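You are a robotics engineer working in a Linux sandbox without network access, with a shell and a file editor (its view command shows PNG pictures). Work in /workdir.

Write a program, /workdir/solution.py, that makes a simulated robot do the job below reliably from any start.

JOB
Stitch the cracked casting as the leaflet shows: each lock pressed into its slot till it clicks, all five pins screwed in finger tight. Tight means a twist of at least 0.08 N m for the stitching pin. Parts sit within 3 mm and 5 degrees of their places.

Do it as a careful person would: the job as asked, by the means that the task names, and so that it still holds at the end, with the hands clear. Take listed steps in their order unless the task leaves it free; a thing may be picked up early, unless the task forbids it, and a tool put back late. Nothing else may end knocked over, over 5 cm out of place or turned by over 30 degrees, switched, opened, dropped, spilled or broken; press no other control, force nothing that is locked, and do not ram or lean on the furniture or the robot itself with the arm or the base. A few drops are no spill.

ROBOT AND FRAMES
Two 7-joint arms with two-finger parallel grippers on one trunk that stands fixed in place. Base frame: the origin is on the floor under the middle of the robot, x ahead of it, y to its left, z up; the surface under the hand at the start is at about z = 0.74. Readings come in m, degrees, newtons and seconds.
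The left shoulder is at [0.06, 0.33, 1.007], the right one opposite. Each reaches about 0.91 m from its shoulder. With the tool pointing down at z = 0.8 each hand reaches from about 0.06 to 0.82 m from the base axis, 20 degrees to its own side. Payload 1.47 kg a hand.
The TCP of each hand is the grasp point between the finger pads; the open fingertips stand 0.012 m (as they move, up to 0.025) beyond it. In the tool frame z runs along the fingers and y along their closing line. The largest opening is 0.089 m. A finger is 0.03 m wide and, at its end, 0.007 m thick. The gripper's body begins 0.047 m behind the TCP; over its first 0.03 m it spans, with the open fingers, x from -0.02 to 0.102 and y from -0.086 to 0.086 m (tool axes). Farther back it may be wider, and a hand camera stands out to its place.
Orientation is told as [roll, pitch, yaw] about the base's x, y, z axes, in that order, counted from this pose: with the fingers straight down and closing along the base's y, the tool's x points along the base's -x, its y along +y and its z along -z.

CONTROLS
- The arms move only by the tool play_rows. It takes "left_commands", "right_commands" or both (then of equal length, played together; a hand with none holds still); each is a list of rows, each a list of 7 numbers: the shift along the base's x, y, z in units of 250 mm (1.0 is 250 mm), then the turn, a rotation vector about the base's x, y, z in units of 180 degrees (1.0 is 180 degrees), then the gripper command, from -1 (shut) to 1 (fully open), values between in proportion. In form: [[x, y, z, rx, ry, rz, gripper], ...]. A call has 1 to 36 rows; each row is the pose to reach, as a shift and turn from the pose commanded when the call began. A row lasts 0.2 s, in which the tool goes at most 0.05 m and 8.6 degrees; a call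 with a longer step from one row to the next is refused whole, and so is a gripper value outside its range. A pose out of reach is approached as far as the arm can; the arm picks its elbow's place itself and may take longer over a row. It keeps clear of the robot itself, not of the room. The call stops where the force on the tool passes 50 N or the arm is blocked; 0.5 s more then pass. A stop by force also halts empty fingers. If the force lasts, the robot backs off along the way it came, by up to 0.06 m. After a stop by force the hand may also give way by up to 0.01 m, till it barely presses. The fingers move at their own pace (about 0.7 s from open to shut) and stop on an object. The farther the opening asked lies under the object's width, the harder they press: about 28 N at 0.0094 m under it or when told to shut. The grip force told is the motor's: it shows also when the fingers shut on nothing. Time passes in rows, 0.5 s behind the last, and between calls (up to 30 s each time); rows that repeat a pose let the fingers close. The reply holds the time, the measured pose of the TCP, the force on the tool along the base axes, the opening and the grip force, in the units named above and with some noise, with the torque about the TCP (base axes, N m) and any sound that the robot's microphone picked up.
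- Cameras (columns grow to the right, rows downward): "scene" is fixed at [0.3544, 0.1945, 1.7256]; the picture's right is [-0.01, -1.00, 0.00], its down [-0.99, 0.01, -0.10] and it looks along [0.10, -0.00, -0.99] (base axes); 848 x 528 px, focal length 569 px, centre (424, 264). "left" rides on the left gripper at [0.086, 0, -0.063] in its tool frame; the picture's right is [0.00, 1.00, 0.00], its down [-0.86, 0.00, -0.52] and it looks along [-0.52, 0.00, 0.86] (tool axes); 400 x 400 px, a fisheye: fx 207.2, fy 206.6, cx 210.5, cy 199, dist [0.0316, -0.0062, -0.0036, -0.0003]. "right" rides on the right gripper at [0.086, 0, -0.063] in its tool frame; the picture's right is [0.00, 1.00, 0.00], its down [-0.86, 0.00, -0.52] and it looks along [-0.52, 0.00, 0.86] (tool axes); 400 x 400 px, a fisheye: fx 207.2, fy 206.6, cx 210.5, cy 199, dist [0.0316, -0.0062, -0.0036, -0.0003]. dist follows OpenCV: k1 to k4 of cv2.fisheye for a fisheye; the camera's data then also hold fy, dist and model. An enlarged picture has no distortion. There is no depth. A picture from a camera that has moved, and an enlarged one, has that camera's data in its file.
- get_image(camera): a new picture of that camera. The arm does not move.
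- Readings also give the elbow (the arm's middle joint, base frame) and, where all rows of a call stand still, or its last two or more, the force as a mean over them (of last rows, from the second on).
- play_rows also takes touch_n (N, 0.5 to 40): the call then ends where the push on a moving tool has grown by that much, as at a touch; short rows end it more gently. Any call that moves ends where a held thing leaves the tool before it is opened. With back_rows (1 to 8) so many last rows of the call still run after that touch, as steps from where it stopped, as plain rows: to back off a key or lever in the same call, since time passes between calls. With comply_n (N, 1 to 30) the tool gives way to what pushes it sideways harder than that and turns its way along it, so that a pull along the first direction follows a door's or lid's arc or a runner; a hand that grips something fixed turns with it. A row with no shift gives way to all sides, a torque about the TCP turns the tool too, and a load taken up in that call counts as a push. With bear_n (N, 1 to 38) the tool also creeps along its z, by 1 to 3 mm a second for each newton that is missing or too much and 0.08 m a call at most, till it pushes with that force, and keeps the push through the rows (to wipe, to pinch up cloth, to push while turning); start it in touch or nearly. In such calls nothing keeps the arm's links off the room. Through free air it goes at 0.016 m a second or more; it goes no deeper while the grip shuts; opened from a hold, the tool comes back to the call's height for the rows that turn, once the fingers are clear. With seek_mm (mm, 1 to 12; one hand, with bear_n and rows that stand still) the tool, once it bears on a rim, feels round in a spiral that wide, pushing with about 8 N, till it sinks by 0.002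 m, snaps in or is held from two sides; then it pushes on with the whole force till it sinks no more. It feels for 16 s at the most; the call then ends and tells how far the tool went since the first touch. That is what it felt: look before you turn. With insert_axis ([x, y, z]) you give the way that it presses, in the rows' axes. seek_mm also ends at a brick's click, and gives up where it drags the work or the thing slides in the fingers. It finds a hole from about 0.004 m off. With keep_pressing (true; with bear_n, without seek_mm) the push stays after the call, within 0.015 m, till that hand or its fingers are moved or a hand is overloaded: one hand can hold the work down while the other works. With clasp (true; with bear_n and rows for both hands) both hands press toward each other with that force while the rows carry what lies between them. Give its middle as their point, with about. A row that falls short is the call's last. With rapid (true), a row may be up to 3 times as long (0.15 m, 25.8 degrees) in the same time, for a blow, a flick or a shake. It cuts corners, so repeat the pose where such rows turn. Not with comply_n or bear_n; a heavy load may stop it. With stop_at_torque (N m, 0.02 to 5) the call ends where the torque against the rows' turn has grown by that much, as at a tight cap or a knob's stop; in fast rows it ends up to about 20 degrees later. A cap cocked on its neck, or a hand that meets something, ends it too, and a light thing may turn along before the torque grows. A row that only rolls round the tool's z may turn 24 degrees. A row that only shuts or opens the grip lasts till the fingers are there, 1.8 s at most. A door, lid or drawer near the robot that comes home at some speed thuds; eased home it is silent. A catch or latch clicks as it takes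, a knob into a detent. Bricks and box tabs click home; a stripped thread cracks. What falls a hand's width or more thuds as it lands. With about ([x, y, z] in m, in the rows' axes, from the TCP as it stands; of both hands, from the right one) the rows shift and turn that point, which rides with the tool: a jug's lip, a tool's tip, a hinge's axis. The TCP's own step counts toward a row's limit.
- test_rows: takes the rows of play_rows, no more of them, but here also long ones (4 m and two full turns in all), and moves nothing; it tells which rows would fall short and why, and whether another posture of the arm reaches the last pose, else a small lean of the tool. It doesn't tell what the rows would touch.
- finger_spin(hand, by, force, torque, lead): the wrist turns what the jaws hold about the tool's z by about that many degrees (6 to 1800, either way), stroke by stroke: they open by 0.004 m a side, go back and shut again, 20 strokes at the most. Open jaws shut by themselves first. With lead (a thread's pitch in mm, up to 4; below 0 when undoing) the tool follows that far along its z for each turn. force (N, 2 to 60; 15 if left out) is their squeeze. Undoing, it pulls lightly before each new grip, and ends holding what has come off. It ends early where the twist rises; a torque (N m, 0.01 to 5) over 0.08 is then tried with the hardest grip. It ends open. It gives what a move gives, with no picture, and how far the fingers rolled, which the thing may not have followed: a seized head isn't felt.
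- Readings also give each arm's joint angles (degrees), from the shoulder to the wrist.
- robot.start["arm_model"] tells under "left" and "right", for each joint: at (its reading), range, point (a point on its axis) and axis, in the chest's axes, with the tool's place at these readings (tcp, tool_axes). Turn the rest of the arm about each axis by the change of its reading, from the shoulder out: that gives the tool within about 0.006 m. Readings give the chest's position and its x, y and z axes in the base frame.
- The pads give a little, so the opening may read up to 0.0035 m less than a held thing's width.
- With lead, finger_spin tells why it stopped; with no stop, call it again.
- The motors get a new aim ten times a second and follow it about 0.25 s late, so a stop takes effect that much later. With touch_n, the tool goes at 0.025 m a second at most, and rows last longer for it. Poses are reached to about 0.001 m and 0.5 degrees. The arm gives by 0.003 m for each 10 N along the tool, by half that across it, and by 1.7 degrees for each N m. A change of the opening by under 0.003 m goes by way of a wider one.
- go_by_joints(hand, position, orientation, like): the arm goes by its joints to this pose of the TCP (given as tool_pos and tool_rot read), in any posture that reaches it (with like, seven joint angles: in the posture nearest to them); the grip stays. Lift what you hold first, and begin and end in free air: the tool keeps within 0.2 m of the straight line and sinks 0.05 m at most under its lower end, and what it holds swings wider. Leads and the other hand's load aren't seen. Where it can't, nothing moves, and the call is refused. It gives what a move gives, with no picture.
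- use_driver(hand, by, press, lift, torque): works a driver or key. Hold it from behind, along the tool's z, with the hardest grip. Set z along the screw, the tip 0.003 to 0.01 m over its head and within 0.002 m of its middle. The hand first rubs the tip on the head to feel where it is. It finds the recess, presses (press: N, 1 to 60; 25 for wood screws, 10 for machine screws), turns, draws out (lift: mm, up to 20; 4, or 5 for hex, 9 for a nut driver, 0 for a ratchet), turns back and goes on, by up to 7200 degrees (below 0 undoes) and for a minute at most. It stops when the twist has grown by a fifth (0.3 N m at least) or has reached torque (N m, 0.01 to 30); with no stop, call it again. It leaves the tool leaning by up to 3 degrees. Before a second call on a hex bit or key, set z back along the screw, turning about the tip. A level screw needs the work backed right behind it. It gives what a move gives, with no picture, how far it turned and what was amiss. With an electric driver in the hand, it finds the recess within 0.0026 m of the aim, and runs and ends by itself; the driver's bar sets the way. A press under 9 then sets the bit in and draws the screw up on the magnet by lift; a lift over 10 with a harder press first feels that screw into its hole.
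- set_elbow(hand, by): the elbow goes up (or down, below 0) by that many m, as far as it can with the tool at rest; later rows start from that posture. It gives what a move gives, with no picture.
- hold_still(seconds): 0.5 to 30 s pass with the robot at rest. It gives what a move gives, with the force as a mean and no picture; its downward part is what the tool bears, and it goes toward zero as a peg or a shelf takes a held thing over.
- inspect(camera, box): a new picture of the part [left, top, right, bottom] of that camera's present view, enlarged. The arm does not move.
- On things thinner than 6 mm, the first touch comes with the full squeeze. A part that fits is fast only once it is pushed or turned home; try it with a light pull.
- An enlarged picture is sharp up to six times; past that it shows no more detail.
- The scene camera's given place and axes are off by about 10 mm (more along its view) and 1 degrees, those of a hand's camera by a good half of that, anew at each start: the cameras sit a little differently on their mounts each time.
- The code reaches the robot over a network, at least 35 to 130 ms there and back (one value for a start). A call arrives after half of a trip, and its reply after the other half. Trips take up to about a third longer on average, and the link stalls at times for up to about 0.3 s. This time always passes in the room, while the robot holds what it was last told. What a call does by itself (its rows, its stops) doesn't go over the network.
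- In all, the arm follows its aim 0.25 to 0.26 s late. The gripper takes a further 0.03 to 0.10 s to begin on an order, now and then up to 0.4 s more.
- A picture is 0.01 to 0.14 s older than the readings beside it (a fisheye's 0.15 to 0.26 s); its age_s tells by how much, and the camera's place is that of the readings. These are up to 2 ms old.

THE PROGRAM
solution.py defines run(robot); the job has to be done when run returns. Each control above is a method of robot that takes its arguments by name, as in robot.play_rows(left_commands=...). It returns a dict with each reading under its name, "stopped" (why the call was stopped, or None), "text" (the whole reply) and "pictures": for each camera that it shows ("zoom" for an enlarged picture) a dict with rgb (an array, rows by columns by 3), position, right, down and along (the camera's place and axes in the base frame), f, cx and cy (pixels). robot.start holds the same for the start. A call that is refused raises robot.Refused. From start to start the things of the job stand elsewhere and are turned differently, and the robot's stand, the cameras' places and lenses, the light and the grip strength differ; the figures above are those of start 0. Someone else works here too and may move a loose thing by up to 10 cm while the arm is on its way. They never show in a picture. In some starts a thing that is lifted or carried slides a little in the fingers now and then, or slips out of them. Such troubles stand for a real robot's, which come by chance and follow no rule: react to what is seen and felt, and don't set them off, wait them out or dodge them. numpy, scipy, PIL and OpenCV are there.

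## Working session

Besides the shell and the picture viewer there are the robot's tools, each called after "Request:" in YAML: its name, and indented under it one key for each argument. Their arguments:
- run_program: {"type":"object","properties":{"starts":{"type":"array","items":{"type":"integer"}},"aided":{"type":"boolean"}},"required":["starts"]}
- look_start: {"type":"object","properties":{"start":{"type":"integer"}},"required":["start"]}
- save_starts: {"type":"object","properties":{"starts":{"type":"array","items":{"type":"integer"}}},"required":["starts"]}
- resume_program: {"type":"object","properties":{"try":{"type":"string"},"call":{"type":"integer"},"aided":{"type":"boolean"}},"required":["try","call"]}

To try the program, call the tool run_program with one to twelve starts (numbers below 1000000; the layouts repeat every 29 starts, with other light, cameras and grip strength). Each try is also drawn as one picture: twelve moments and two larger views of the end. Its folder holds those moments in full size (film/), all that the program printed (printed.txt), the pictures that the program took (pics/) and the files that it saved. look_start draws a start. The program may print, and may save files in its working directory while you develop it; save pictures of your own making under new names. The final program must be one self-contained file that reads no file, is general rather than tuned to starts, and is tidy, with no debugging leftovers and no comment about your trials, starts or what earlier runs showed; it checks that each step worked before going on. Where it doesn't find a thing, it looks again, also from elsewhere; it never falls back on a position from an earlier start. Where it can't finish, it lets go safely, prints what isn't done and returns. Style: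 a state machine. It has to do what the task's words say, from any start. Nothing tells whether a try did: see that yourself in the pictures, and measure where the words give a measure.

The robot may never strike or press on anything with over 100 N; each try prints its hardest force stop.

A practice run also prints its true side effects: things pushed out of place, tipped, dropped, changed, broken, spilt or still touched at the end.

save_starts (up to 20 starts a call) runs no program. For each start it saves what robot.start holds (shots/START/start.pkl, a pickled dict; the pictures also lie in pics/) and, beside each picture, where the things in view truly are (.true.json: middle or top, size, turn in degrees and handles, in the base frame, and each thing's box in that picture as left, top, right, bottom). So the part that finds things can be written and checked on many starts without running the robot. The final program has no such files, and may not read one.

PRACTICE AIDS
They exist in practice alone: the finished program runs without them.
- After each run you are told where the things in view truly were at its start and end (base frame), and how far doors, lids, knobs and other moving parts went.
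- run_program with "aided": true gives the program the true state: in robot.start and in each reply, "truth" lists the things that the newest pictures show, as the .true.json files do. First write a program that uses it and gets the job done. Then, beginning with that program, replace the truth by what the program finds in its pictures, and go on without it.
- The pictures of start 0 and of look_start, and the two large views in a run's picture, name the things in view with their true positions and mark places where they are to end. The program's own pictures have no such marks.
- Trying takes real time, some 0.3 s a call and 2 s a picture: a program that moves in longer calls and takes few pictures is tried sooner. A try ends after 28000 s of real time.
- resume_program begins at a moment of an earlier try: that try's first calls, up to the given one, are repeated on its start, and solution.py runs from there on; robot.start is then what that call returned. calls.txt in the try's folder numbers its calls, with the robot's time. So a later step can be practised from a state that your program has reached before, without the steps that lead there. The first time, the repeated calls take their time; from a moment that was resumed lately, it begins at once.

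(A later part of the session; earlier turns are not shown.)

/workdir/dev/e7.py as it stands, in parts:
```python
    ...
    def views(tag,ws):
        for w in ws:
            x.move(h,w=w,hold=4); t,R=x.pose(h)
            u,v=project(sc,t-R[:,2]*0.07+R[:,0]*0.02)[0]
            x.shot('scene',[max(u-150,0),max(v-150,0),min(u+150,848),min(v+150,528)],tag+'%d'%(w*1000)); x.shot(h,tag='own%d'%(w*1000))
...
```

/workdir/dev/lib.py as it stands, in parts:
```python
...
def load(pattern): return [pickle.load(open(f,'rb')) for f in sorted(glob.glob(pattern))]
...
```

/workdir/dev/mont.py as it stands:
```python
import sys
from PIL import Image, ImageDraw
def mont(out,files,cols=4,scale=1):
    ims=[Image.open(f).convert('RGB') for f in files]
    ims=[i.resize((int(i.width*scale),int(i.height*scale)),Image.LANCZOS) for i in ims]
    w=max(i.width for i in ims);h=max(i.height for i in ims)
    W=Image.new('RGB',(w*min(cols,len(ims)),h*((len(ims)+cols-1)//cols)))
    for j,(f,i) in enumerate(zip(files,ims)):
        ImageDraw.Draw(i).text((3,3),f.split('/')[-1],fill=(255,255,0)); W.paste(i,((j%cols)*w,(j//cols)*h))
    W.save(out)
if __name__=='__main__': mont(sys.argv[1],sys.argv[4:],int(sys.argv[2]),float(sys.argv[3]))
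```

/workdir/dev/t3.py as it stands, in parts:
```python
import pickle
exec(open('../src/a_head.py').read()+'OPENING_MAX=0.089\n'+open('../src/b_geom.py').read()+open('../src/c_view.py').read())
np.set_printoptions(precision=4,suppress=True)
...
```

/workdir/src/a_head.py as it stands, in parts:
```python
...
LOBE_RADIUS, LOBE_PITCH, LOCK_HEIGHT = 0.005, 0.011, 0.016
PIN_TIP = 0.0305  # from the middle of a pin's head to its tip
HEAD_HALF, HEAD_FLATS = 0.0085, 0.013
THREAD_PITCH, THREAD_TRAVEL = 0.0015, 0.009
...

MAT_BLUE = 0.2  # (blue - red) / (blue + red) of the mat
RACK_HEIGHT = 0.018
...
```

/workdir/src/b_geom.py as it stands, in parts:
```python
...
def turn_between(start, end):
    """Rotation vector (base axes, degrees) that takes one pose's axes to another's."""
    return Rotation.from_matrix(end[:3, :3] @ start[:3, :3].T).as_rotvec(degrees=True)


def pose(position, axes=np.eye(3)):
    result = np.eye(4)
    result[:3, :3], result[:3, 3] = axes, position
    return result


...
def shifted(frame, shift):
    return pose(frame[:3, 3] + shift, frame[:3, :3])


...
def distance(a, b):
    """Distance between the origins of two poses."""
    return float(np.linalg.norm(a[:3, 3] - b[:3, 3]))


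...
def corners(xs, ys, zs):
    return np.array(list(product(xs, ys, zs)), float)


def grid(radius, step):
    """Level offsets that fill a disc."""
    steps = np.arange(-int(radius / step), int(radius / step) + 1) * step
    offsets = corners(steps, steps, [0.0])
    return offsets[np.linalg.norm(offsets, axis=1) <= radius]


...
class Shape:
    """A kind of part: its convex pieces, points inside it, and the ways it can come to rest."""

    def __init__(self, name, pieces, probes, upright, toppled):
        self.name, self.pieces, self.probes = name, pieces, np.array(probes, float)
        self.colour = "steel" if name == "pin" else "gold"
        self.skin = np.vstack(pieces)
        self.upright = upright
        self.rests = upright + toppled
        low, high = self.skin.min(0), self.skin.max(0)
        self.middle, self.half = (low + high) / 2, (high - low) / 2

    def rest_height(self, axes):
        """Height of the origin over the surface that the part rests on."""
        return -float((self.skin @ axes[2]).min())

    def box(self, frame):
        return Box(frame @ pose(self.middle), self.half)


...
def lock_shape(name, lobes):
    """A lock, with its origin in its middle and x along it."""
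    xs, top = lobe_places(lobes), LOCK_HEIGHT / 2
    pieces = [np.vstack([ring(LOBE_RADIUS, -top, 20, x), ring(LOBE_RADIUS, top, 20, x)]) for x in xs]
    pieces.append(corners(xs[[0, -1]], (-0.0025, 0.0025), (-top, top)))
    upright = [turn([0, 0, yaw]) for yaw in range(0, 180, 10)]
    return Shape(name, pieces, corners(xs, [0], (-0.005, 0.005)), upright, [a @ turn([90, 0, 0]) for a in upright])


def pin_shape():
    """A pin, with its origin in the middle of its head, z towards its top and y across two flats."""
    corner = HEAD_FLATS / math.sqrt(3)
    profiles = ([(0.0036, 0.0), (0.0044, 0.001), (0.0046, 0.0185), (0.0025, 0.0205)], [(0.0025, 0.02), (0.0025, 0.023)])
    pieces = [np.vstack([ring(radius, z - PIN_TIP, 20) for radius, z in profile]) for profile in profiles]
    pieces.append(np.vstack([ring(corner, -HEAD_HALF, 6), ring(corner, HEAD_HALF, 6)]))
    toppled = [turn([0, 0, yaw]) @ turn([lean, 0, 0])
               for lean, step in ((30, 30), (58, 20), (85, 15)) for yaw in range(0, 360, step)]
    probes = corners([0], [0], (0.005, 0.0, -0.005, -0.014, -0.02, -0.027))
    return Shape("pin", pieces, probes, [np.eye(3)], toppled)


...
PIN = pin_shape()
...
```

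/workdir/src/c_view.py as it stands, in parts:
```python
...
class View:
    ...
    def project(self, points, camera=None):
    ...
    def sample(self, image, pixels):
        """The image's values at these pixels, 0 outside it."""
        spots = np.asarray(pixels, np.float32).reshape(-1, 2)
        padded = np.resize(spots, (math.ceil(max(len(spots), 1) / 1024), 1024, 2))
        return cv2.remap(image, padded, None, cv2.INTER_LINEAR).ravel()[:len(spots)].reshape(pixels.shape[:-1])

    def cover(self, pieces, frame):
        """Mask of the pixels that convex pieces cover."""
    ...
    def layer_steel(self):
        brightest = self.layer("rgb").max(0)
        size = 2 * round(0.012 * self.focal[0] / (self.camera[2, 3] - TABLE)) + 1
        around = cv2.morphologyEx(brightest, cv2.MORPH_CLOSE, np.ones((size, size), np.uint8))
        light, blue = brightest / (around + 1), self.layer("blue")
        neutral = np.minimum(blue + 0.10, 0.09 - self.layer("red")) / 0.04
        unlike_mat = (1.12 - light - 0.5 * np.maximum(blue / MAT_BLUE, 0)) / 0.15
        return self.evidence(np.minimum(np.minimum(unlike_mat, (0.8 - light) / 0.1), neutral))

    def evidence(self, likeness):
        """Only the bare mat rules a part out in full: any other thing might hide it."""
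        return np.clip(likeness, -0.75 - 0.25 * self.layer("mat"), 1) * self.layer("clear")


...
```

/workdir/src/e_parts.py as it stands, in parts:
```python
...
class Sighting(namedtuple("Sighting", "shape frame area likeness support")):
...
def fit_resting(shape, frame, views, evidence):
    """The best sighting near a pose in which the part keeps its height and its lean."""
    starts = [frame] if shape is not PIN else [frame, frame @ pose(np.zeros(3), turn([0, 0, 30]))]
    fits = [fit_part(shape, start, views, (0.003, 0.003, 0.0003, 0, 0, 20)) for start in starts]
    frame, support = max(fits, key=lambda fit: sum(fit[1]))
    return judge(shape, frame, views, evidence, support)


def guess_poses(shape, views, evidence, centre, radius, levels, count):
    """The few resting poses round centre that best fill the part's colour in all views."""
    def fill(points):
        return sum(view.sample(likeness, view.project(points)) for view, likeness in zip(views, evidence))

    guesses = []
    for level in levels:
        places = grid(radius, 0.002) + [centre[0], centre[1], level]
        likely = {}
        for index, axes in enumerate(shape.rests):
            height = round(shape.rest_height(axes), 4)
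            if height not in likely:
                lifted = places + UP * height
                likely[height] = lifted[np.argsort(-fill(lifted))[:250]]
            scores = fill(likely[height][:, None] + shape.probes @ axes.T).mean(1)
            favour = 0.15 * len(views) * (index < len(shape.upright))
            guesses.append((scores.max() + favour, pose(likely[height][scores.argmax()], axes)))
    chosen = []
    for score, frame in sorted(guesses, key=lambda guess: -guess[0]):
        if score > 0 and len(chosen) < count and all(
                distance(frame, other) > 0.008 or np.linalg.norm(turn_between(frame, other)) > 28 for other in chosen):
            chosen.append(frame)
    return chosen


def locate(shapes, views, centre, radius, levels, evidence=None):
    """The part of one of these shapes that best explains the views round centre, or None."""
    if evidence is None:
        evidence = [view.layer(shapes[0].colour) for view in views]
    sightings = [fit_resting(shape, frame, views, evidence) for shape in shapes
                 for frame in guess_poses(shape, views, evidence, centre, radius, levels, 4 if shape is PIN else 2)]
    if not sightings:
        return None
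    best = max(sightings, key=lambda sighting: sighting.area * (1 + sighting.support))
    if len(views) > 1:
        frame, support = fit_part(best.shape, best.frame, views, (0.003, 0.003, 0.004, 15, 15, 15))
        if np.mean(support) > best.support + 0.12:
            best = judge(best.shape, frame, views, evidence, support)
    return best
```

View /workdir/start0/pics/000_scene.png

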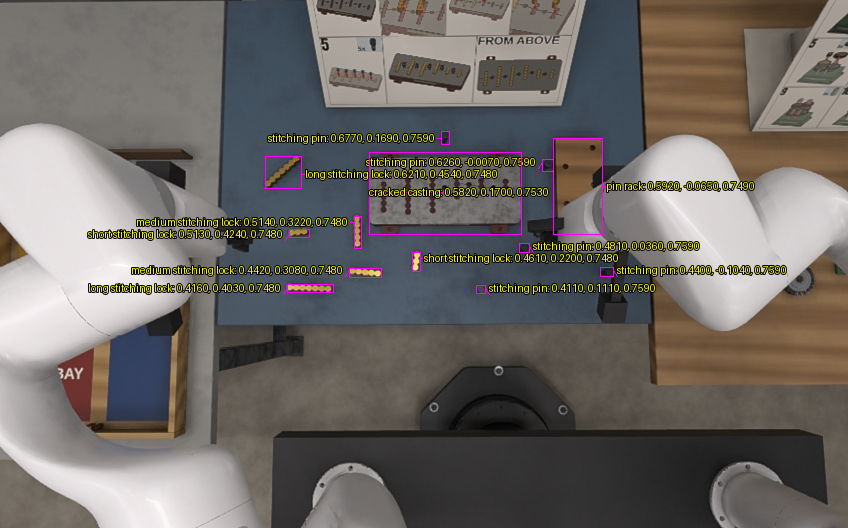

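```bash
cd /workdir && ls runs/009_start27 | head -80; python3 dev/mont.py v/m.png 4 1 runs/009_start27/s*survey.png runs/009_start5/s*survey.png; cat dev/e6.py
```

```text
calls.txt
film
film.png
pics
printed.txt
s000_survey.pkl
s000_survey.png
s001_survey.pkl
s001_survey.png
s002_cal.pkl
s002_cal.png
s003_cal.pkl
s003_cal.png
s004_cal.pkl
s004_cal.png
s005_cal.pkl
s005_cal.png
s006_cal.pkl
s006_cal.png
s007_calfull.pkl
s007_calfull.png
s008_lock.pkl
s008_lock.png
s009_lock.pkl
s009_lock.png
s010_lock.pkl
s010_lock.png
s011_lock.pkl
s011_lock.png
s012_lock.pkl
s012_lock.png
s013_lock.pkl
s013_lock.png
s014_pin.pkl
s014_pin.png
s015_survey.pkl
s015_survey.png
s016_survey.pkl
s016_survey.png
s017_cal.pkl
s017_cal.png
s018_cal.pkl
s018_cal.png
s019_cal.pkl
s019_cal.png
s020_cal.pkl
s020_cal.png
s021_calfull.pkl
s021_calfull.png
s022_pin.pkl
s022_pin.png
s023_pin.pkl
s023_pin.png
s024_pin.pkl
s024_pin.png
s025_pin.pkl
s025_pin.png
solution.py
truth.pk
SH={'left':np.array([0.06,0.33]),'right':np.array([0.06,-0.33])}
def go(x,h,p,yaw,tilt=0,**kw):
    p0,Ra=x.cmd[h]; y0=np.degrees(np.arctan2(-Ra[0,1],Ra[1,1])); j7=x.last[h+'_joint angles'][6]
    az=lambda q:np.degrees(np.arctan2(q[1]-SH[h][1],q[0]-SH[h][0]))
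    sg=1 if h=='left' else -1
    d=(yaw-y0+180)%360-180
    d=min([d-360,d,d+360],key=lambda d:abs(j7+sg*(d-(az(p)-az(p0)))))
    if abs(d)>150: x.move(h,(p0+np.array(p))/2,ori(y0+d/2),**kw)
    r=x.move(h,p,ori(yaw,tilt),hold=1,**kw)
    print('J',h,np.round(p,3).tolist(),round(yaw),tilt,x.last[h+'_joint angles'],x.last[h+'_elbow'])
def run(robot):
    x=X(robot); x.quiet=True
    T={}
    def note():
        for t in x.last['truth'] or []: T[(t['name'],tuple(np.round(t['centre'],2)))]=t
    note()
    go(x,'right',[0.33,-0.5,1.05],90)
    for y in (0.45,0.2):
        go(x,'left',[0.56,y,0.99],-90); x.shot('left',tag='survey'); note()
    cs=[t for t in T.values() if 'casting' in t['name']]
    c=np.array(cs[0]['centre']) if cs else np.array([0.682,0.12,0])
    c[2]=0.766
    def calib(h):
        for yaw,tilt,dy in ((-90,0,0),(180,0,0),(180,20,0),(90,0,0),(180,-20,0)):
            R=ori(yaw,tilt); p=c+[0,dy,0]-R[:,2]*0.10
            if np.linalg.norm(p[:2]-R[:2,2]*0.247-SH[h])>0.71: continue
            go(x,h,p,yaw,tilt); x.zoom(h,c,85,'cal'); 
        x.shot(h,tag='calfull')
    def close(h,t):
        q=np.array(t['centre']); v=q[:2]-SH[h]; d=np.linalg.norm(v); az=np.degrees(np.arctan2(v[1],v[0]))
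        yaw=t['yaw']+90 if 'lock' in t['name'] else az+150
        yaw=(yaw-az-90)%180+90+az; tilt=0
        if d>0.70 or q[0]>c[0]+0.07: yaw=az; tilt=-25; yaw+=-40 if h=='left' else 40
        R=ori(yaw,tilt); p=q-R[:,2]*0.085
        x.move(h,[*x.cmd[h][0][:2],0.87]); go(x,h,[*p[:2],0.87],yaw,tilt,w=0.035); x.move(h,p,hold=1)
        x.zoom(h,q,65 if 'lock' in t['name'] else 40,'lock' if 'lock' in t['name'] else 'pin'); note()
    calib('left')
    for t in list(T.values()):
        if 'stitching' in t['name'] and t['centre'][1]>0.03: close('left',t)
    x.move('left',[*x.cmd['left'][0][:2],0.9]); go(x,'left',[0.33,0.5,1.05],-90)
    for y in (-0.17,0.05):
        go(x,'right',[0.56,y,0.99],90); x.shot('right',tag='survey'); note()
    calib('right')
    for t in list(T.values()):
        if 'stitching' in t['name'] and t['centre'][1]<=0.03: close('right',t)
    x.move('right',[*x.cmd['right'][0][:2],0.9])
    pickle.dump(list(T.values()),open('truth.pk','wb'))
```

View /workdir/v/m.png

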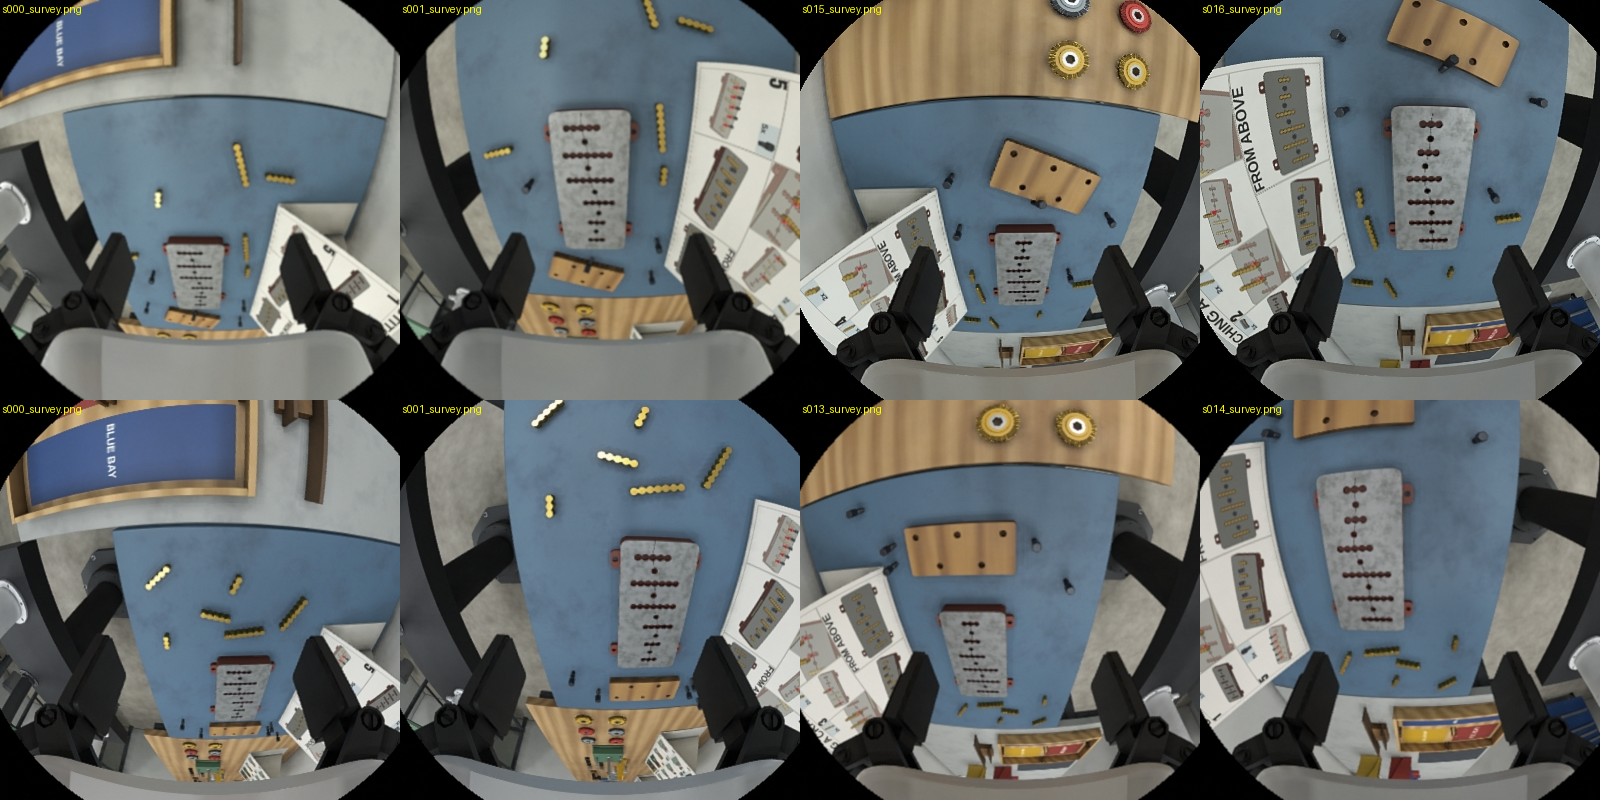

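```bash
cd /workdir && python3 - <<'E'
import re
def sub(f,a,b):
    s=open(f).read(); assert a in s,(f,a); open(f,'w').write(s.replace(a,b))
sub('src/a_head.py','PIN_TIP = 0.0305','PIN_TIP = 0.031')
sub('src/a_head.py','HEAD_HALF, HEAD_FLATS = 0.0085, 0.013','HEAD_HALF, HEAD_FLATS = 0.0075, 0.0125')
sub('src/a_head.py','MAT_BLUE = 0.2 ','MAT_BLUE = 0.17 ')
sub('src/b_geom.py','profiles = ([(0.0036, 0.0), (0.0044, 0.001), (0.0046, 0.0185), (0.0025, 0.0205)], [(0.0025, 0.02), (0.0025, 0.023)])',
 'profiles = ([(0.004, 0.0), (0.0044, 0.001), (0.005, 0.0187), (0.0029, 0.0203)], [(0.0029, 0.02), (0.0029, 0.024)])')
E
cat dev/t8.py dev/t9.py | head -80
```

```text
from lib import *
cal=pickle.load(open('cal.pk','rb')); ims=[]
pts=[];neg=[]
for s in (1,5,9,27):
  st=pickle.load(open(f'../shots/{s}/start.pkl','rb')); T=pickle.load(open(f'../runs/009_start{s}/truth.pk','rb'))
  for p in load(f'../runs/009_start{s}/*_pin.pkl'):
    h=p['cam']; lens=Lens(st['pictures'][h],toolpose(st,h)); lens.mount,lens.gains,_=cal[s,h]; lens.doubt=0.001
    v=View(p,lens,toolpose(p['read'],h),p['read'][h+'_grip_width']); c=apply(v.tool,[0,0,0.085])
    t=min([t for t in T if 'pin' in t['name'] and 'stitch' in t['name']],key=lambda t:np.linalg.norm(t['centre']-c))
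    if t['tilt'] or (h=='right' and s in(1,9)): continue
    F=pose([*t['centre'][:2],TABLE+PIN_TIP],turn([0,0,t['yaw']-90]))
    F,sup=fit_part(PIN,F,[v],(0.003,0.003,0,0,0,20))
    m=v.cover(PIN.pieces,F); ins=cv2.erode(m,np.ones((9,9)))>0; out=(cv2.dilate(m,np.ones((9,9)))==0)&(cv2.dilate(m,np.ones((111,111)))>0)
    br=v.layer('rgb').max(0); size=2*round(0.012*v.focal[0]/(v.camera[2,3]-TABLE))+1
    light=br/(cv2.morphologyEx(br,cv2.MORPH_CLOSE,np.ones((size,size),np.uint8))+1); bl=v.layer('blue')
    pts.append(np.c_[light[ins],bl[ins]]); neg.append(np.c_[light[out],bl[out]])
    print(s,h,'mat blue %.3f'%np.median(bl[out]),np.round(sup,2),round(wrap(heading(F[:3,1])-t['yaw'],60),1),(F[:2,3]-t['centre'][:2])*1e3)
    u=v.project(F[:3,3]-[0,0,.01]); im=draw(v,[apply(F,silhouette(v,PIN,F).points)],2); x,y=(u*2).astype(int); ims.append(im[max(y-270,0):y+270,max(x-130,0):x+130])
H=lambda a:np.log1p(np.histogram2d(*np.vstack(a).T,bins=200,range=[[0,1],[-0.1,0.4]])[0])
save('m2',[np.dstack([H(pts)*40,H(neg)*30,0*H(neg)]).clip(0,255)],1,3)
save('m',ims[:12],6)
from lib import *
cal=pickle.load(open('cal.pk','rb')); D=[]
for s in (1,5,9,27):
  st=pickle.load(open(f'../shots/{s}/start.pkl','rb')); T=pickle.load(open(f'../runs/009_start{s}/truth.pk','rb'))
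  for p in load(f'../runs/009_start{s}/*_pin.pkl'):
    h=p['cam']; lens=Lens(st['pictures'][h],toolpose(st,h)); lens.mount,lens.gains,_=cal[s,h]; lens.doubt=0.001
    v=View(p,lens,toolpose(p['read'],h),p['read'][h+'_grip_width']); c=apply(v.tool,[0,0,0.085])
    t=min([t for t in T if 'pin' in t['name'] and 'stitch' in t['name']],key=lambda t:np.linalg.norm(t['centre']-c))
    if t['tilt'] or (h=='right' and s in(1,9)): continue
    D.append((v,pose([*t['centre'][:2],TABLE+PIN_TIP],turn([0,0,t['yaw']-90])),t))
def mk(q):
    low,top,fl,r0,r1,z1,z2,rn,rt,ch=q
    corner=fl/math.sqrt(3)
    prof=([(rt,0.0),(r0,0.001),(r1,z1),(rn,z2)],[(rn,z2-0.0005),(rn,low+0.0005)])
    P=[np.vstack([ring(r,z-PIN_TIP,20) for r,z in pr]) for pr in prof]
    P.append(np.vstack([ring(corner,low-PIN_TIP,6),ring(corner,top-ch-PIN_TIP,6),ring(corner-ch,top-PIN_TIP,6)]))
    return Shape('pin',P,[[0,0,0]],[np.eye(3)],[])
def cost(q,show=False):
    S=mk(q); tot=0
    for k,(v,F,t) in enumerate(D):
        if show: F,sup=fit_part(S,F,[v],(0.003,0.003,0.001,0,0,20)); D[k]=(v,F,t)
        else: F,sup=fit_part(S,F,[v],(0.003,0.003,0.001,0,0,20),0.001)
        o=silhouette(v,S,F); off,w=o.edges(v.project(apply(F,o.points)),5); tot+=np.mean(np.where(w>0,np.minimum(np.abs(off),3),3))
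        if show: print(np.round(sup,2),round(wrap(heading(F[:3,1])-t['yaw'],60),1),(F[:3,3]-[*t['centre'][:2],TABLE+PIN_TIP])*1e3)
    return tot/len(D)
q=np.array([.024,.0388,.0128,.0044,.0046,.0185,.0205,.0025,.0036,0.0005]); best=cost(q,True)
for step in (0.0004,0.0002):
    for i in range(10):
        for sg in (1,-1):
            for n in range(4):
                r=q.copy(); r[i]+=sg*step; c=cost(r)
                if c<best and r[i]>=0: q,best=r,c
                else: break
    print(q*1e3,best,flush=True)
cost(q,True)
```

```bash
cd /workdir && for r in 006 007 008; do echo == $r; cut -c1-150 runs/${r}_start0/calls.txt | grep -n -i -B1 "spin" | head -20; grep -i "spin" runs/${r}_start0/printed.txt | cut -c1-420 | head -8; done; cat dev/e4.py | head -60
```

```text
== 006
95-95 144.3 s play_rows
96:96 162.4 s finger_spin
--
99-99 162.8 s inspect
100:100 189.2 s finger_spin
--
103-103 189.7 s inspect
104:104 215.4 s finger_spin
--
107-107 215.8 s inspect
108:108 242.5 s finger_spin
finger_spin t 162.4 [0.5779, 0.2112, 0.8102] [0.0, -0.2, 89.9] F [-0.3, -0.2, -0.1] M [0.01, 0.01, 0.01] w 0.0227 0.1 | ['fingers rolled: 360.0', 'strokes: 3']
finger_spin t 189.2 [0.5781, 0.2119, 0.809] [0.1, -0.4, 89.7] F [0.0, 0.1, 0.7] M [0.02, -0.01, -0.03] w 0.0227 0.2 | ['fingers rolled: 360.0', 'strokes: 4']
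finger_spin t 215.4 [0.5777, 0.2119, 0.8078] [-0.4, -0.5, 89.5] F [-0.2, -1.0, 0.2] M [-0.01, 0.0, 0.04] w 0.0227 0.0 | ['fingers rolled: 360.0', 'strokes: 4']
finger_spin t 242.5 [0.5779, 0.2115, 0.8063] [-0.5, -0.5, 89.2] F [0.1, 1.2, 0.5] M [0.01, 0.02, -0.01] w 0.0227 0.1 | ['fingers rolled: 360.0', 'strokes: 4']
== 007
95-95 144.5 s play_rows
96:96 164.9 s finger_spin
--
99-99 165.3 s inspect
100:100 167.5 s finger_spin
--
103-103 168.0 s inspect
104:104 170.2 s finger_spin
--
107-107 170.6 s inspect
108:108 172.8 s finger_spin
--
112-112 174.4 s hold_still
113:113 176.5 s finger_spin
--
116-116 176.9 s inspect
117:117 179.2 s finger_spin
118:118 181.3 s finger_spin
finger_spin t 176.5 [0.5778, 0.2069, 0.8123] [0.0, -0.4, 159.7] F [0.8, 0.9, 1.0] M [-0.02, 0.02, -0.03] w 0.0 22.1 | ['fingers rolled: 0.0', 'strokes: 0', 'stopped: the jaws are shut, and hold nothing']
finger_spin t 179.2 [0.5778, 0.2069, 0.8123] [0.0, -0.4, 159.7] F [-0.7, -0.8, 0.8] M [-0.02, 0.0, 0.0] w 0.0 22.5 | ['fingers rolled: 0.0', 'strokes: 0', 'stopped: the jaws are shut, and hold nothing']
finger_spin t 181.3 [0.5778, 0.2069, 0.8123] [0.0, -0.4, 159.7] F [0.6, -1.0, 0.9] M [0.0, -0.03, 0.02] w 0.0 22.2 | ['fingers rolled: 0.0', 'strokes: 0', 'stopped: the jaws are shut, and hold nothing']
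== 008
81-81 124.3 s play_rows
82:82 135.5 s finger_spin
83-83 135.6 s inspect
84:84 146.9 s finger_spin
85-85 147.0 s inspect
86:86 197.1 s finger_spin
87-87 197.2 s inspect
88:88 223.8 s finger_spin
finger_spin 135.5 [0.5789, 0.2129, 0.8025] [0.0, 0.0, -132.8] F [0.4, -0.3, 0.4] Mz 0.03 w 0.0198 j7 103.6 ['fingers rolled: 2.0', 'strokes: 2', 'stopped: the twist at the wrist rose to the torque asked for']
finger_spin 146.9 [0.5791, 0.2132, 0.8025] [0.1, 0.0, -141.4] F [-0.1, -0.3, 0.5] Mz -0.01 w 0.0198 j7 94.8 ['fingers rolled: 2.0', 'strokes: 2', 'stopped: the twist at the wrist rose to the torque asked for']
finger_spin 197.1 [0.5782, 0.212, 0.802] [0.1, -0.1, 144.4] F [-0.5, 0.2, -0.2] Mz -0.01 w 0.0198 j7 10.2 ['fingers rolled: 289.0', 'strokes: 8', 'stopped: the twist at the wrist rose to the torque asked for']
finger_spin 223.8 [0.5784, 0.2119, 0.802] [0.2, -0.5, 146.0] F [-0.5, -0.2, 0.7] Mz -0.02 w 0.0221 j7 -2.1 ['fingers rolled: 360.0', 'strokes: 4']
def tr(x,name,near):
    t=x.last['truth']
    t=min([q for q in t if name in q['name']],key=lambda q:np.linalg.norm(np.array(q['centre'][:2])-near[:2]))
    print('   TRUE',t['centre'],t['yaw'],t['tilt'],t['foot_top_z']); return t
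def run(robot):
    print(robot.start.keys())
    robot.start.update(robot.hold_still(seconds=0.5))
    x=X(robot); h='left'; s=[0.578,0.212]
    for k in range(3):
        r=x.call('finger_spin',h,hand=h,by=1800,lead=1.5,torque=0.12)
        x.upd(robot.get_image(camera=h)); tr(x,'stitching pin',np.array(s))
        zoom(x,h,x.pose(h)[0]-[0,0,0.035],60,'spun')
        print(r['text'][-400:], [k for k in r if not k.startswith(('left','right'))])
        if r['fingers rolled']<1700: break
    r=x.call('finger_spin',h,hand=h,by=90,lead=1.5,torque=0.12)
    print(r['text'][-400:])
    r=x.call('finger_spin',h,hand=h,by=90,lead=1.5,torque=0.2)
    print(r['text'][-400:])
    x.upd(robot.get_image(camera=h)); tr(x,'stitching pin',np.array(s))
```

```bash
cd /workdir && python3 - <<'E'
import pickle,numpy as np
s=pickle.load(open('shots/0/start.pkl','rb'))
print(s.keys()); 
for k,v in s['arm_model']['left'].items(): print(k,v)
print(s['text'][:1500])
E
cat dev/e5.py | head -70
```

```text
dict_keys(['stopped', 'text', 't', 'left_tool_pos', 'left_tool_rot', 'left_wrist_force', 'left_moment', 'left_grip_width', 'left_finger_force', 'left_joint angles', 'left_elbow', 'right_tool_pos', 'right_tool_rot', 'right_wrist_force', 'right_moment', 'right_grip_width', 'right_finger_force', 'right_joint angles', 'right_elbow', 'chest position', 'chest axes', 'pictures', 'arm_model'])
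at [-54.66, -15.28, 31.45, 109.63, 7.95, 83.55, 154.99]
range [[-175.0, 175.0], [-116.0, 118.0], [-175.0, 175.0], [-3.0, 181.0], [-175.0, 175.0], [-95.0, 178.0], [-175.0, 175.0]]
point [[0.06, 0.33, 0.0], [0.06, 0.33, 0.0], [0.0153, 0.267, 0.2826], [0.0627, 0.2864, 0.2944], [0.3834, 0.4243, 0.3323], [0.3834, 0.4243, 0.3323], [0.4523, 0.4565, 0.2353]]
axis [[0.0, 0.0, -1.0], [-0.8158, 0.5784, 0.0], [0.1525, 0.215, -0.9646], [-0.4049, 0.904, 0.1375], [-0.9004, -0.4204, 0.1123], [-0.423, 0.9061, 0.0], [-0.0001, -0.0001, 1.0]]
slides [False, False, False, False, False, False, False]
tcp [0.4523, 0.4565, 0.0855]
tool_axes [[-1.0, -0.0002, -0.0001], [-0.0002, 1.0, 0.0001], [0.0001, 0.0001, -1.0]]
t: 0.0
left_tool_pos: [0.4524, 0.4566, 1.0923]
left_tool_rot: [0.0, 0.0, 0.0]
left_wrist_force: [0.6, -0.1, 0.8]
left_moment: [-0.01, 0.0, -0.01]
left_grip_width: 0.0888
left_finger_force: 0.1
left_joint angles: [-54.7, -15.3, 31.4, 109.6, 8.0, 83.5, 155.0]
left_elbow: [0.0631, 0.2827, 1.3017]
right_tool_pos: [0.4627, 0.0016, 1.0295]
right_tool_rot: [0.0, 0.0, 0.0]
right_wrist_force: [0.1, -0.4, -0.8]
right_moment: [-0.01, -0.01, -0.01]
right_grip_width: 0.089
right_finger_force: 0.2
right_joint angles: [29.3, 8.6, 11.1, 96.5, -1.7, 75.1, -139.3]
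right_elbow: [0.14, -0.2749, 1.2899]
chest position: [0.0001, -0.0001, 1.007]
chest axes: [[1.0, 0.0, 0.0], [0.0, 1.0, 0.0], [0.0, 0.0, 1.0]]
def run(robot):
    x=X(robot); h='left'
    x.move('right',[0.40,-0.35,1.05])
    p=[0.411,0.111]; s=[0.578,0.212]
    x.turn_to(h,[*p,0.85],159,w=0.03)
    print(x.last['left_joint angles'])
    x.move(h,[*p,0.792],step=0.02); x.fine(h)
    x.move(h,w=0,tag='close')
    x.move(h,[*p,0.85])
    x.turn_to(h,[*s,0.85],-20)
    print(x.last['left_joint angles'])
    x.move(h,[*s,0.823],hold=2)
    for ax in (0,1):
        for sg in [1]*4+[-1]*6+[1]*2:
            d=np.zeros(3); d[ax]=sg*0.0003
            x.move(h,x.cmd[h][0]+d,tag=f'step{ax}{sg:+d}')
    x.fine(h)
    x.zoom(h,x.pose(h)[0]-[0,0,0.035],50,'overpin')
    x.move(h,[*s,0.805],step=0.0007,touch_n=4,tag='touch')
    x.zoom(h,x.pose(h)[0]-[0,0,0.035],50,'inpin'); tr(x,'stitching pin',np.array(s))
    x.move(h,hold=5,bear_n=4,tag=f'bear')
    x.zoom(h,x.pose(h)[0]-[0,0,0.035],50,'inpin'); tr(x,'stitching pin',np.array(s))
    for k in range(14):
        r=x.move(h,x.cmd[h][0]-[0,0,0.00125],spin=-300,ang=23,tag='turn',stop_at_torque=0.06)
        if k<2 or r['stopped']: x.zoom(h,x.pose(h)[0]-[0,0,0.035],50,'turn'); tr(x,'stitching pin',np.array(s))
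        if r['stopped']: break
        x.move(h,w=0.024,tag='open')
        x.move(h,spin=300,ang=23,tag='back')
        x.move(h,w=0,tag='close')
    x.move(h,w=0.024,tag='open')
    for tq in (0.1,0.15,0.25,0.4):
        r=x.call('finger_spin',h,hand=h,by=360,lead=1.5,torque=tq)
        x.zoom(h,x.pose(h)[0]-[0,0,0.035],50,'spun'); tr(x,'stitching pin',np.array(s))
```

```bash
cd /workdir && python3 - <<'E'
def sub(f,a,b):
    s=open(f).read(); assert a in s,(f,a); open(f,'w').write(s.replace(a,b))
sub('src/c_view.py','''        unlike_mat = (1.12 - light - 0.5 * np.maximum(blue / MAT_BLUE, 0)) / 0.15
        return self.evidence(np.minimum(np.minimum(unlike_mat, (0.8 - light) / 0.1), neutral))''',
'''        dark = ((0.45 if self.dist is None else 0.62) - light) / 0.1
        grey = np.minimum((0.68 * MAT_BLUE - blue) / 0.03, (0.85 - light) / 0.1)
        return self.evidence(np.minimum(np.maximum(dark, grey), neutral))''')
sub('src/b_geom.py','''    """A kind of part: its convex pieces, points inside it, and the ways it can come to rest."""

    def __init__(self, name, pieces, probes, upright, toppled):
        self.name, self.pieces, self.probes = name, pieces, np.array(probes, float)
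''','''    """A kind of part: its convex pieces and the ways it can come to rest."""

    def __init__(self, name, pieces, upright, toppled):
        self.name, self.pieces = name, pieces
''')
sub('src/b_geom.py','Shape(name, pieces, corners(xs, [0], (-0.005, 0.005)), upright,','Shape(name, pieces, upright,')
sub('src/b_geom.py','''    probes = corners([0], [0], (0.005, 0.0, -0.005, -0.014, -0.02, -0.027))
    return Shape("pin", pieces, probes, [np.eye(3)], toppled)''','''    return Shape("pin", pieces, [np.eye(3)], toppled)''')
s=open('src/e_parts.py').read()
a=s.index('def guess_poses'); b=s.index('def locate')
s=s[:a]+'''def fill(view, likeness, shape, frame, shifts):
    """How much of the likeness image a part would cover, shifted by each of these from its pose."""
    scale = view.scale(frame[:3, 3])
    step = max(1, round(0.0022 * scale))
    rows, columns = np.nonzero(view.cover(shape.pieces, frame)[::step, ::step])
    offsets = view.project(frame[:3, 3] + shifts) - view.project(frame[:3, 3])
    return view.sample(likeness, offsets[:, None] + step * np.c_[columns, rows]).sum(1) * (step / scale) ** 2


def guess_poses(shapes, views, evidence, centre, radius, levels):
    """The few shapes and resting poses round centre that best cover the parts' colour in all views."""
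    smooth = [cv2.GaussianBlur(likeness, (0, 0), 0.0007 * view.scale(centre))
              for view, likeness in zip(views, evidence)]
    shifts, guesses = grid(radius, 0.002), []
    for shape, level in product(shapes, levels):
        for index, axes in enumerate(shape.rests):
            frame = pose(np.r_[centre[:2] - (axes @ shape.middle)[:2], level + shape.rest_height(axes)], axes)
            areas = sum(fill(view, likeness, shape, frame, shifts) for view, likeness in zip(views, smooth))
            favour = 1.2 if index < len(shape.upright) else 1.0
            guesses.append((favour * areas.max(), shape, shifted(frame, shifts[areas.argmax()])))
    guesses.sort(key=lambda guess: -guess[0])
    chosen = []
    for area, shape, frame in guesses:
        if area > max(0.6 * guesses[0][0], 0) and len(chosen) < 4 and all(
                kind is not shape or distance(frame, other) > 0.008 or np.linalg.norm(turn_between(frame, other)) > 25
                for kind, other in chosen):
            chosen.append((shape, frame))
    return chosen


'''+s[b:]
s=s.replace('''    sightings = [fit_resting(shape, frame, views, evidence) for shape in shapes
                 for frame in guess_poses(shape, views, evidence, centre, radius, levels, 4 if shape is PIN else 2)]''',
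'''    sightings = [fit_resting(shape, frame, views, evidence)
                 for shape, frame in guess_poses(shapes, views, evidence, centre, radius, levels)]''')
open('src/e_parts.py','w').write(s)
E
cd dev && python3 t7.py pin && cp ../v/m.png ../v/m2.png && python3 t7.py lock
```

```text
1 left pin stitch [-0.4  0.1  0.2] yaw 1.2 lean 0 0 like 0.86 sup 1.00 0.3s
1 left pin stitch [-0.5  0.4  0.3] yaw 1.2 lean 0 0 like 0.93 sup 1.00 0.3s
1 left pin stitch [ 4.8 -8.7 -5.4] yaw 25.3 lean 58 0 like 0.94 sup 0.73 0.4s
1 right pin stitch [ 9.8 11.7 -5.4] yaw 21.4 lean 58 0 like 0.97 sup 0.48 0.4s
1 right pin stitch [-0.6  2.7  0.3] yaw 12.3 lean 0 0 like 0.94 sup 0.64 0.4s
5 right pin stitch [1.1 0.8 0.3] yaw 4.3 lean 0 0 like 0.93 sup 0.91 0.3s
5 right pin stitch [3.1 3.2 0.4] yaw 2.0 lean 0 0 like 0.87 sup 0.82 0.3s
5 right pin stitch [-0.2 -0.7  0.2] yaw 0.6 lean 0 0 like 0.89 sup 1.00 0.4s
5 right pin stitch [-0.4 -0.8  0.3] yaw 0.5 lean 0 0 like 0.90 sup 0.97 0.4s
5 right pin stitch [-0.   0.   0.2] yaw -0.3 lean 0 0 like 0.92 sup 0.93 0.4s
9 left pin stitch [ 1.1 -0.1  0.1] yaw 0.5 lean 0 0 like 0.78 sup 1.00 0.3s
9 left pin stitch [ 2.7 -5.4 -5.5] yaw 29.3 lean 58 0 like 0.89 sup 0.65 0.4s
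9 left pin stitch [0.7 0.2 0.1] yaw -0.4 lean 0 0 like 0.91 sup 0.99 0.4s
9 left pin stitch [ 1.3 -0.3  0.1] yaw -1.2 lean 0 0 like 0.89 sup 0.92 0.2s
9 right pin stitch [ 0.5 -1.4 -0.7] yaw 1.8 lean 0 0 like 0.47 sup 0.81 0.3s
27 left pin stitch [0.  0.5 0.2] yaw -0.0 lean 0 0 like 0.81 sup 1.00 0.4s
27 right pin stitch [0.3 0.2 0.2] yaw -0.8 lean 0 0 like 0.84 sup 0.99 0.4s
27 right pin stitch [ -8.8  -2.2 -12. ] yaw -25.6 lean 85 31 like 0.91 sup 0.57 0.4s
27 right pin stitch [ 3.8  8.6 -5.4] yaw -24.3 lean 58 0 like 0.92 sup 0.72 0.4s
27 right pin stitch [ 1.3  6.5 -5.5] yaw -6.8 lean 58 0 like 0.92 sup 0.65 0.5s
1 left medium lock medium [-1.5 -0.8 -0.2] yaw -0.7 lean 0 0 like 0.84 sup 0.69 0.3s
1 left long lock long s [-0.6  1.3 -0.1] yaw -0.1 lean 0 0 like 0.83 sup 0.70 0.5s
1 left long lock long s [ 2.4 -1.6 -0.5] yaw -0.9 lean 0 0 like 0.90 sup 0.78 0.7s
1 left medium lock medium [-1.5  0.5 -0.2] yaw -0.2 lean 0 0 like 0.83 sup 0.70 0.5s
1 left short lock short  [-1.2  0.4 -0.1] yaw 0.1 lean 0 0 like 0.81 sup 0.68 0.5s
1 left short lock short  [-0.9  0.4 -0.1] yaw -0.2 lean 0 0 like 0.81 sup 0.61 0.5s
5 left medium lock medium [-0.9  0.1 -0.1] yaw 0.1 lean 0 0 like 0.79 sup 0.64 0.6s
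5 left long lock long s [ 1.4 -0.6 -0.7] yaw 0.4 lean 0 0 like 0.89 sup 0.59 0.6s
5 left long lock long s [-3.5 -0.1 -0. ] yaw 0.2 lean 0 0 like 0.77 sup 0.53 0.5s
5 left medium lock medium [-0.1  0.4 -0.2] yaw -0.2 lean 0 0 like 0.78 sup 0.65 0.5s
5 left short lock short  [ 0.1  0.4 -0.1] yaw -0.7 lean 0 0 like 0.81 sup 0.79 0.5s
5 left short lock short  [ 0.1  0.3 -0.1] yaw -0.4 lean 0 0 like 0.80 sup 0.72 0.5s
9 left medium lock medium [-0.4  0.5 -0.1] yaw 0.9 lean 0 0 like 0.83 sup 0.61 0.5s
9 left long lock long s [ 0.7  0.3 -0.7] yaw 1.3 lean 0 0 like 0.86 sup 0.58 0.6s
9 left long lock long s [-0.4  2.  -0.1] yaw 1.1 lean 0 0 like 0.80 sup 0.53 0.5s
9 left medium lock medium [ 3.7 -1.7 -0.2] yaw 0.5 lean 0 0 like 0.89 sup 0.95 0.5s
9 left short lock short  [ 0.5  0.  -0.1] yaw 0.7 lean 0 0 like 0.85 sup 0.77 0.4s
9 left short lock short  [-0.2  0.5 -0.1] yaw 0.6 lean 0 0 like 0.80 sup 0.62 0.3s
27 left medium lock medium [-0.8 -0.1 -0.1] yaw -0.6 lean 0 0 like 0.84 sup 0.68 0.3s
27 left long lock long s [ 1.7 -0.8 -0.4] yaw -0.8 lean 0 0 like 0.88 sup 0.70 0.4s
27 left long lock long s [ 1.  -1.2 -0.4] yaw -0.6 lean 0 0 like 0.87 sup 0.77 0.4s
27 left medium lock medium [ 1.1 -1.7 -0.2] yaw -0.8 lean 0 0 like 0.86 sup 0.66 0.4s
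27 left short lock short  [ 0.7 -1.3 -0.1] yaw 1.0 lean 0 0 like 0.87 sup 0.75 0.3s
27 left short lock short  [-0.3 -0.8 -0.1] yaw -0.8 lean 0 0 like 0.82 sup 0.74 0.3s
```

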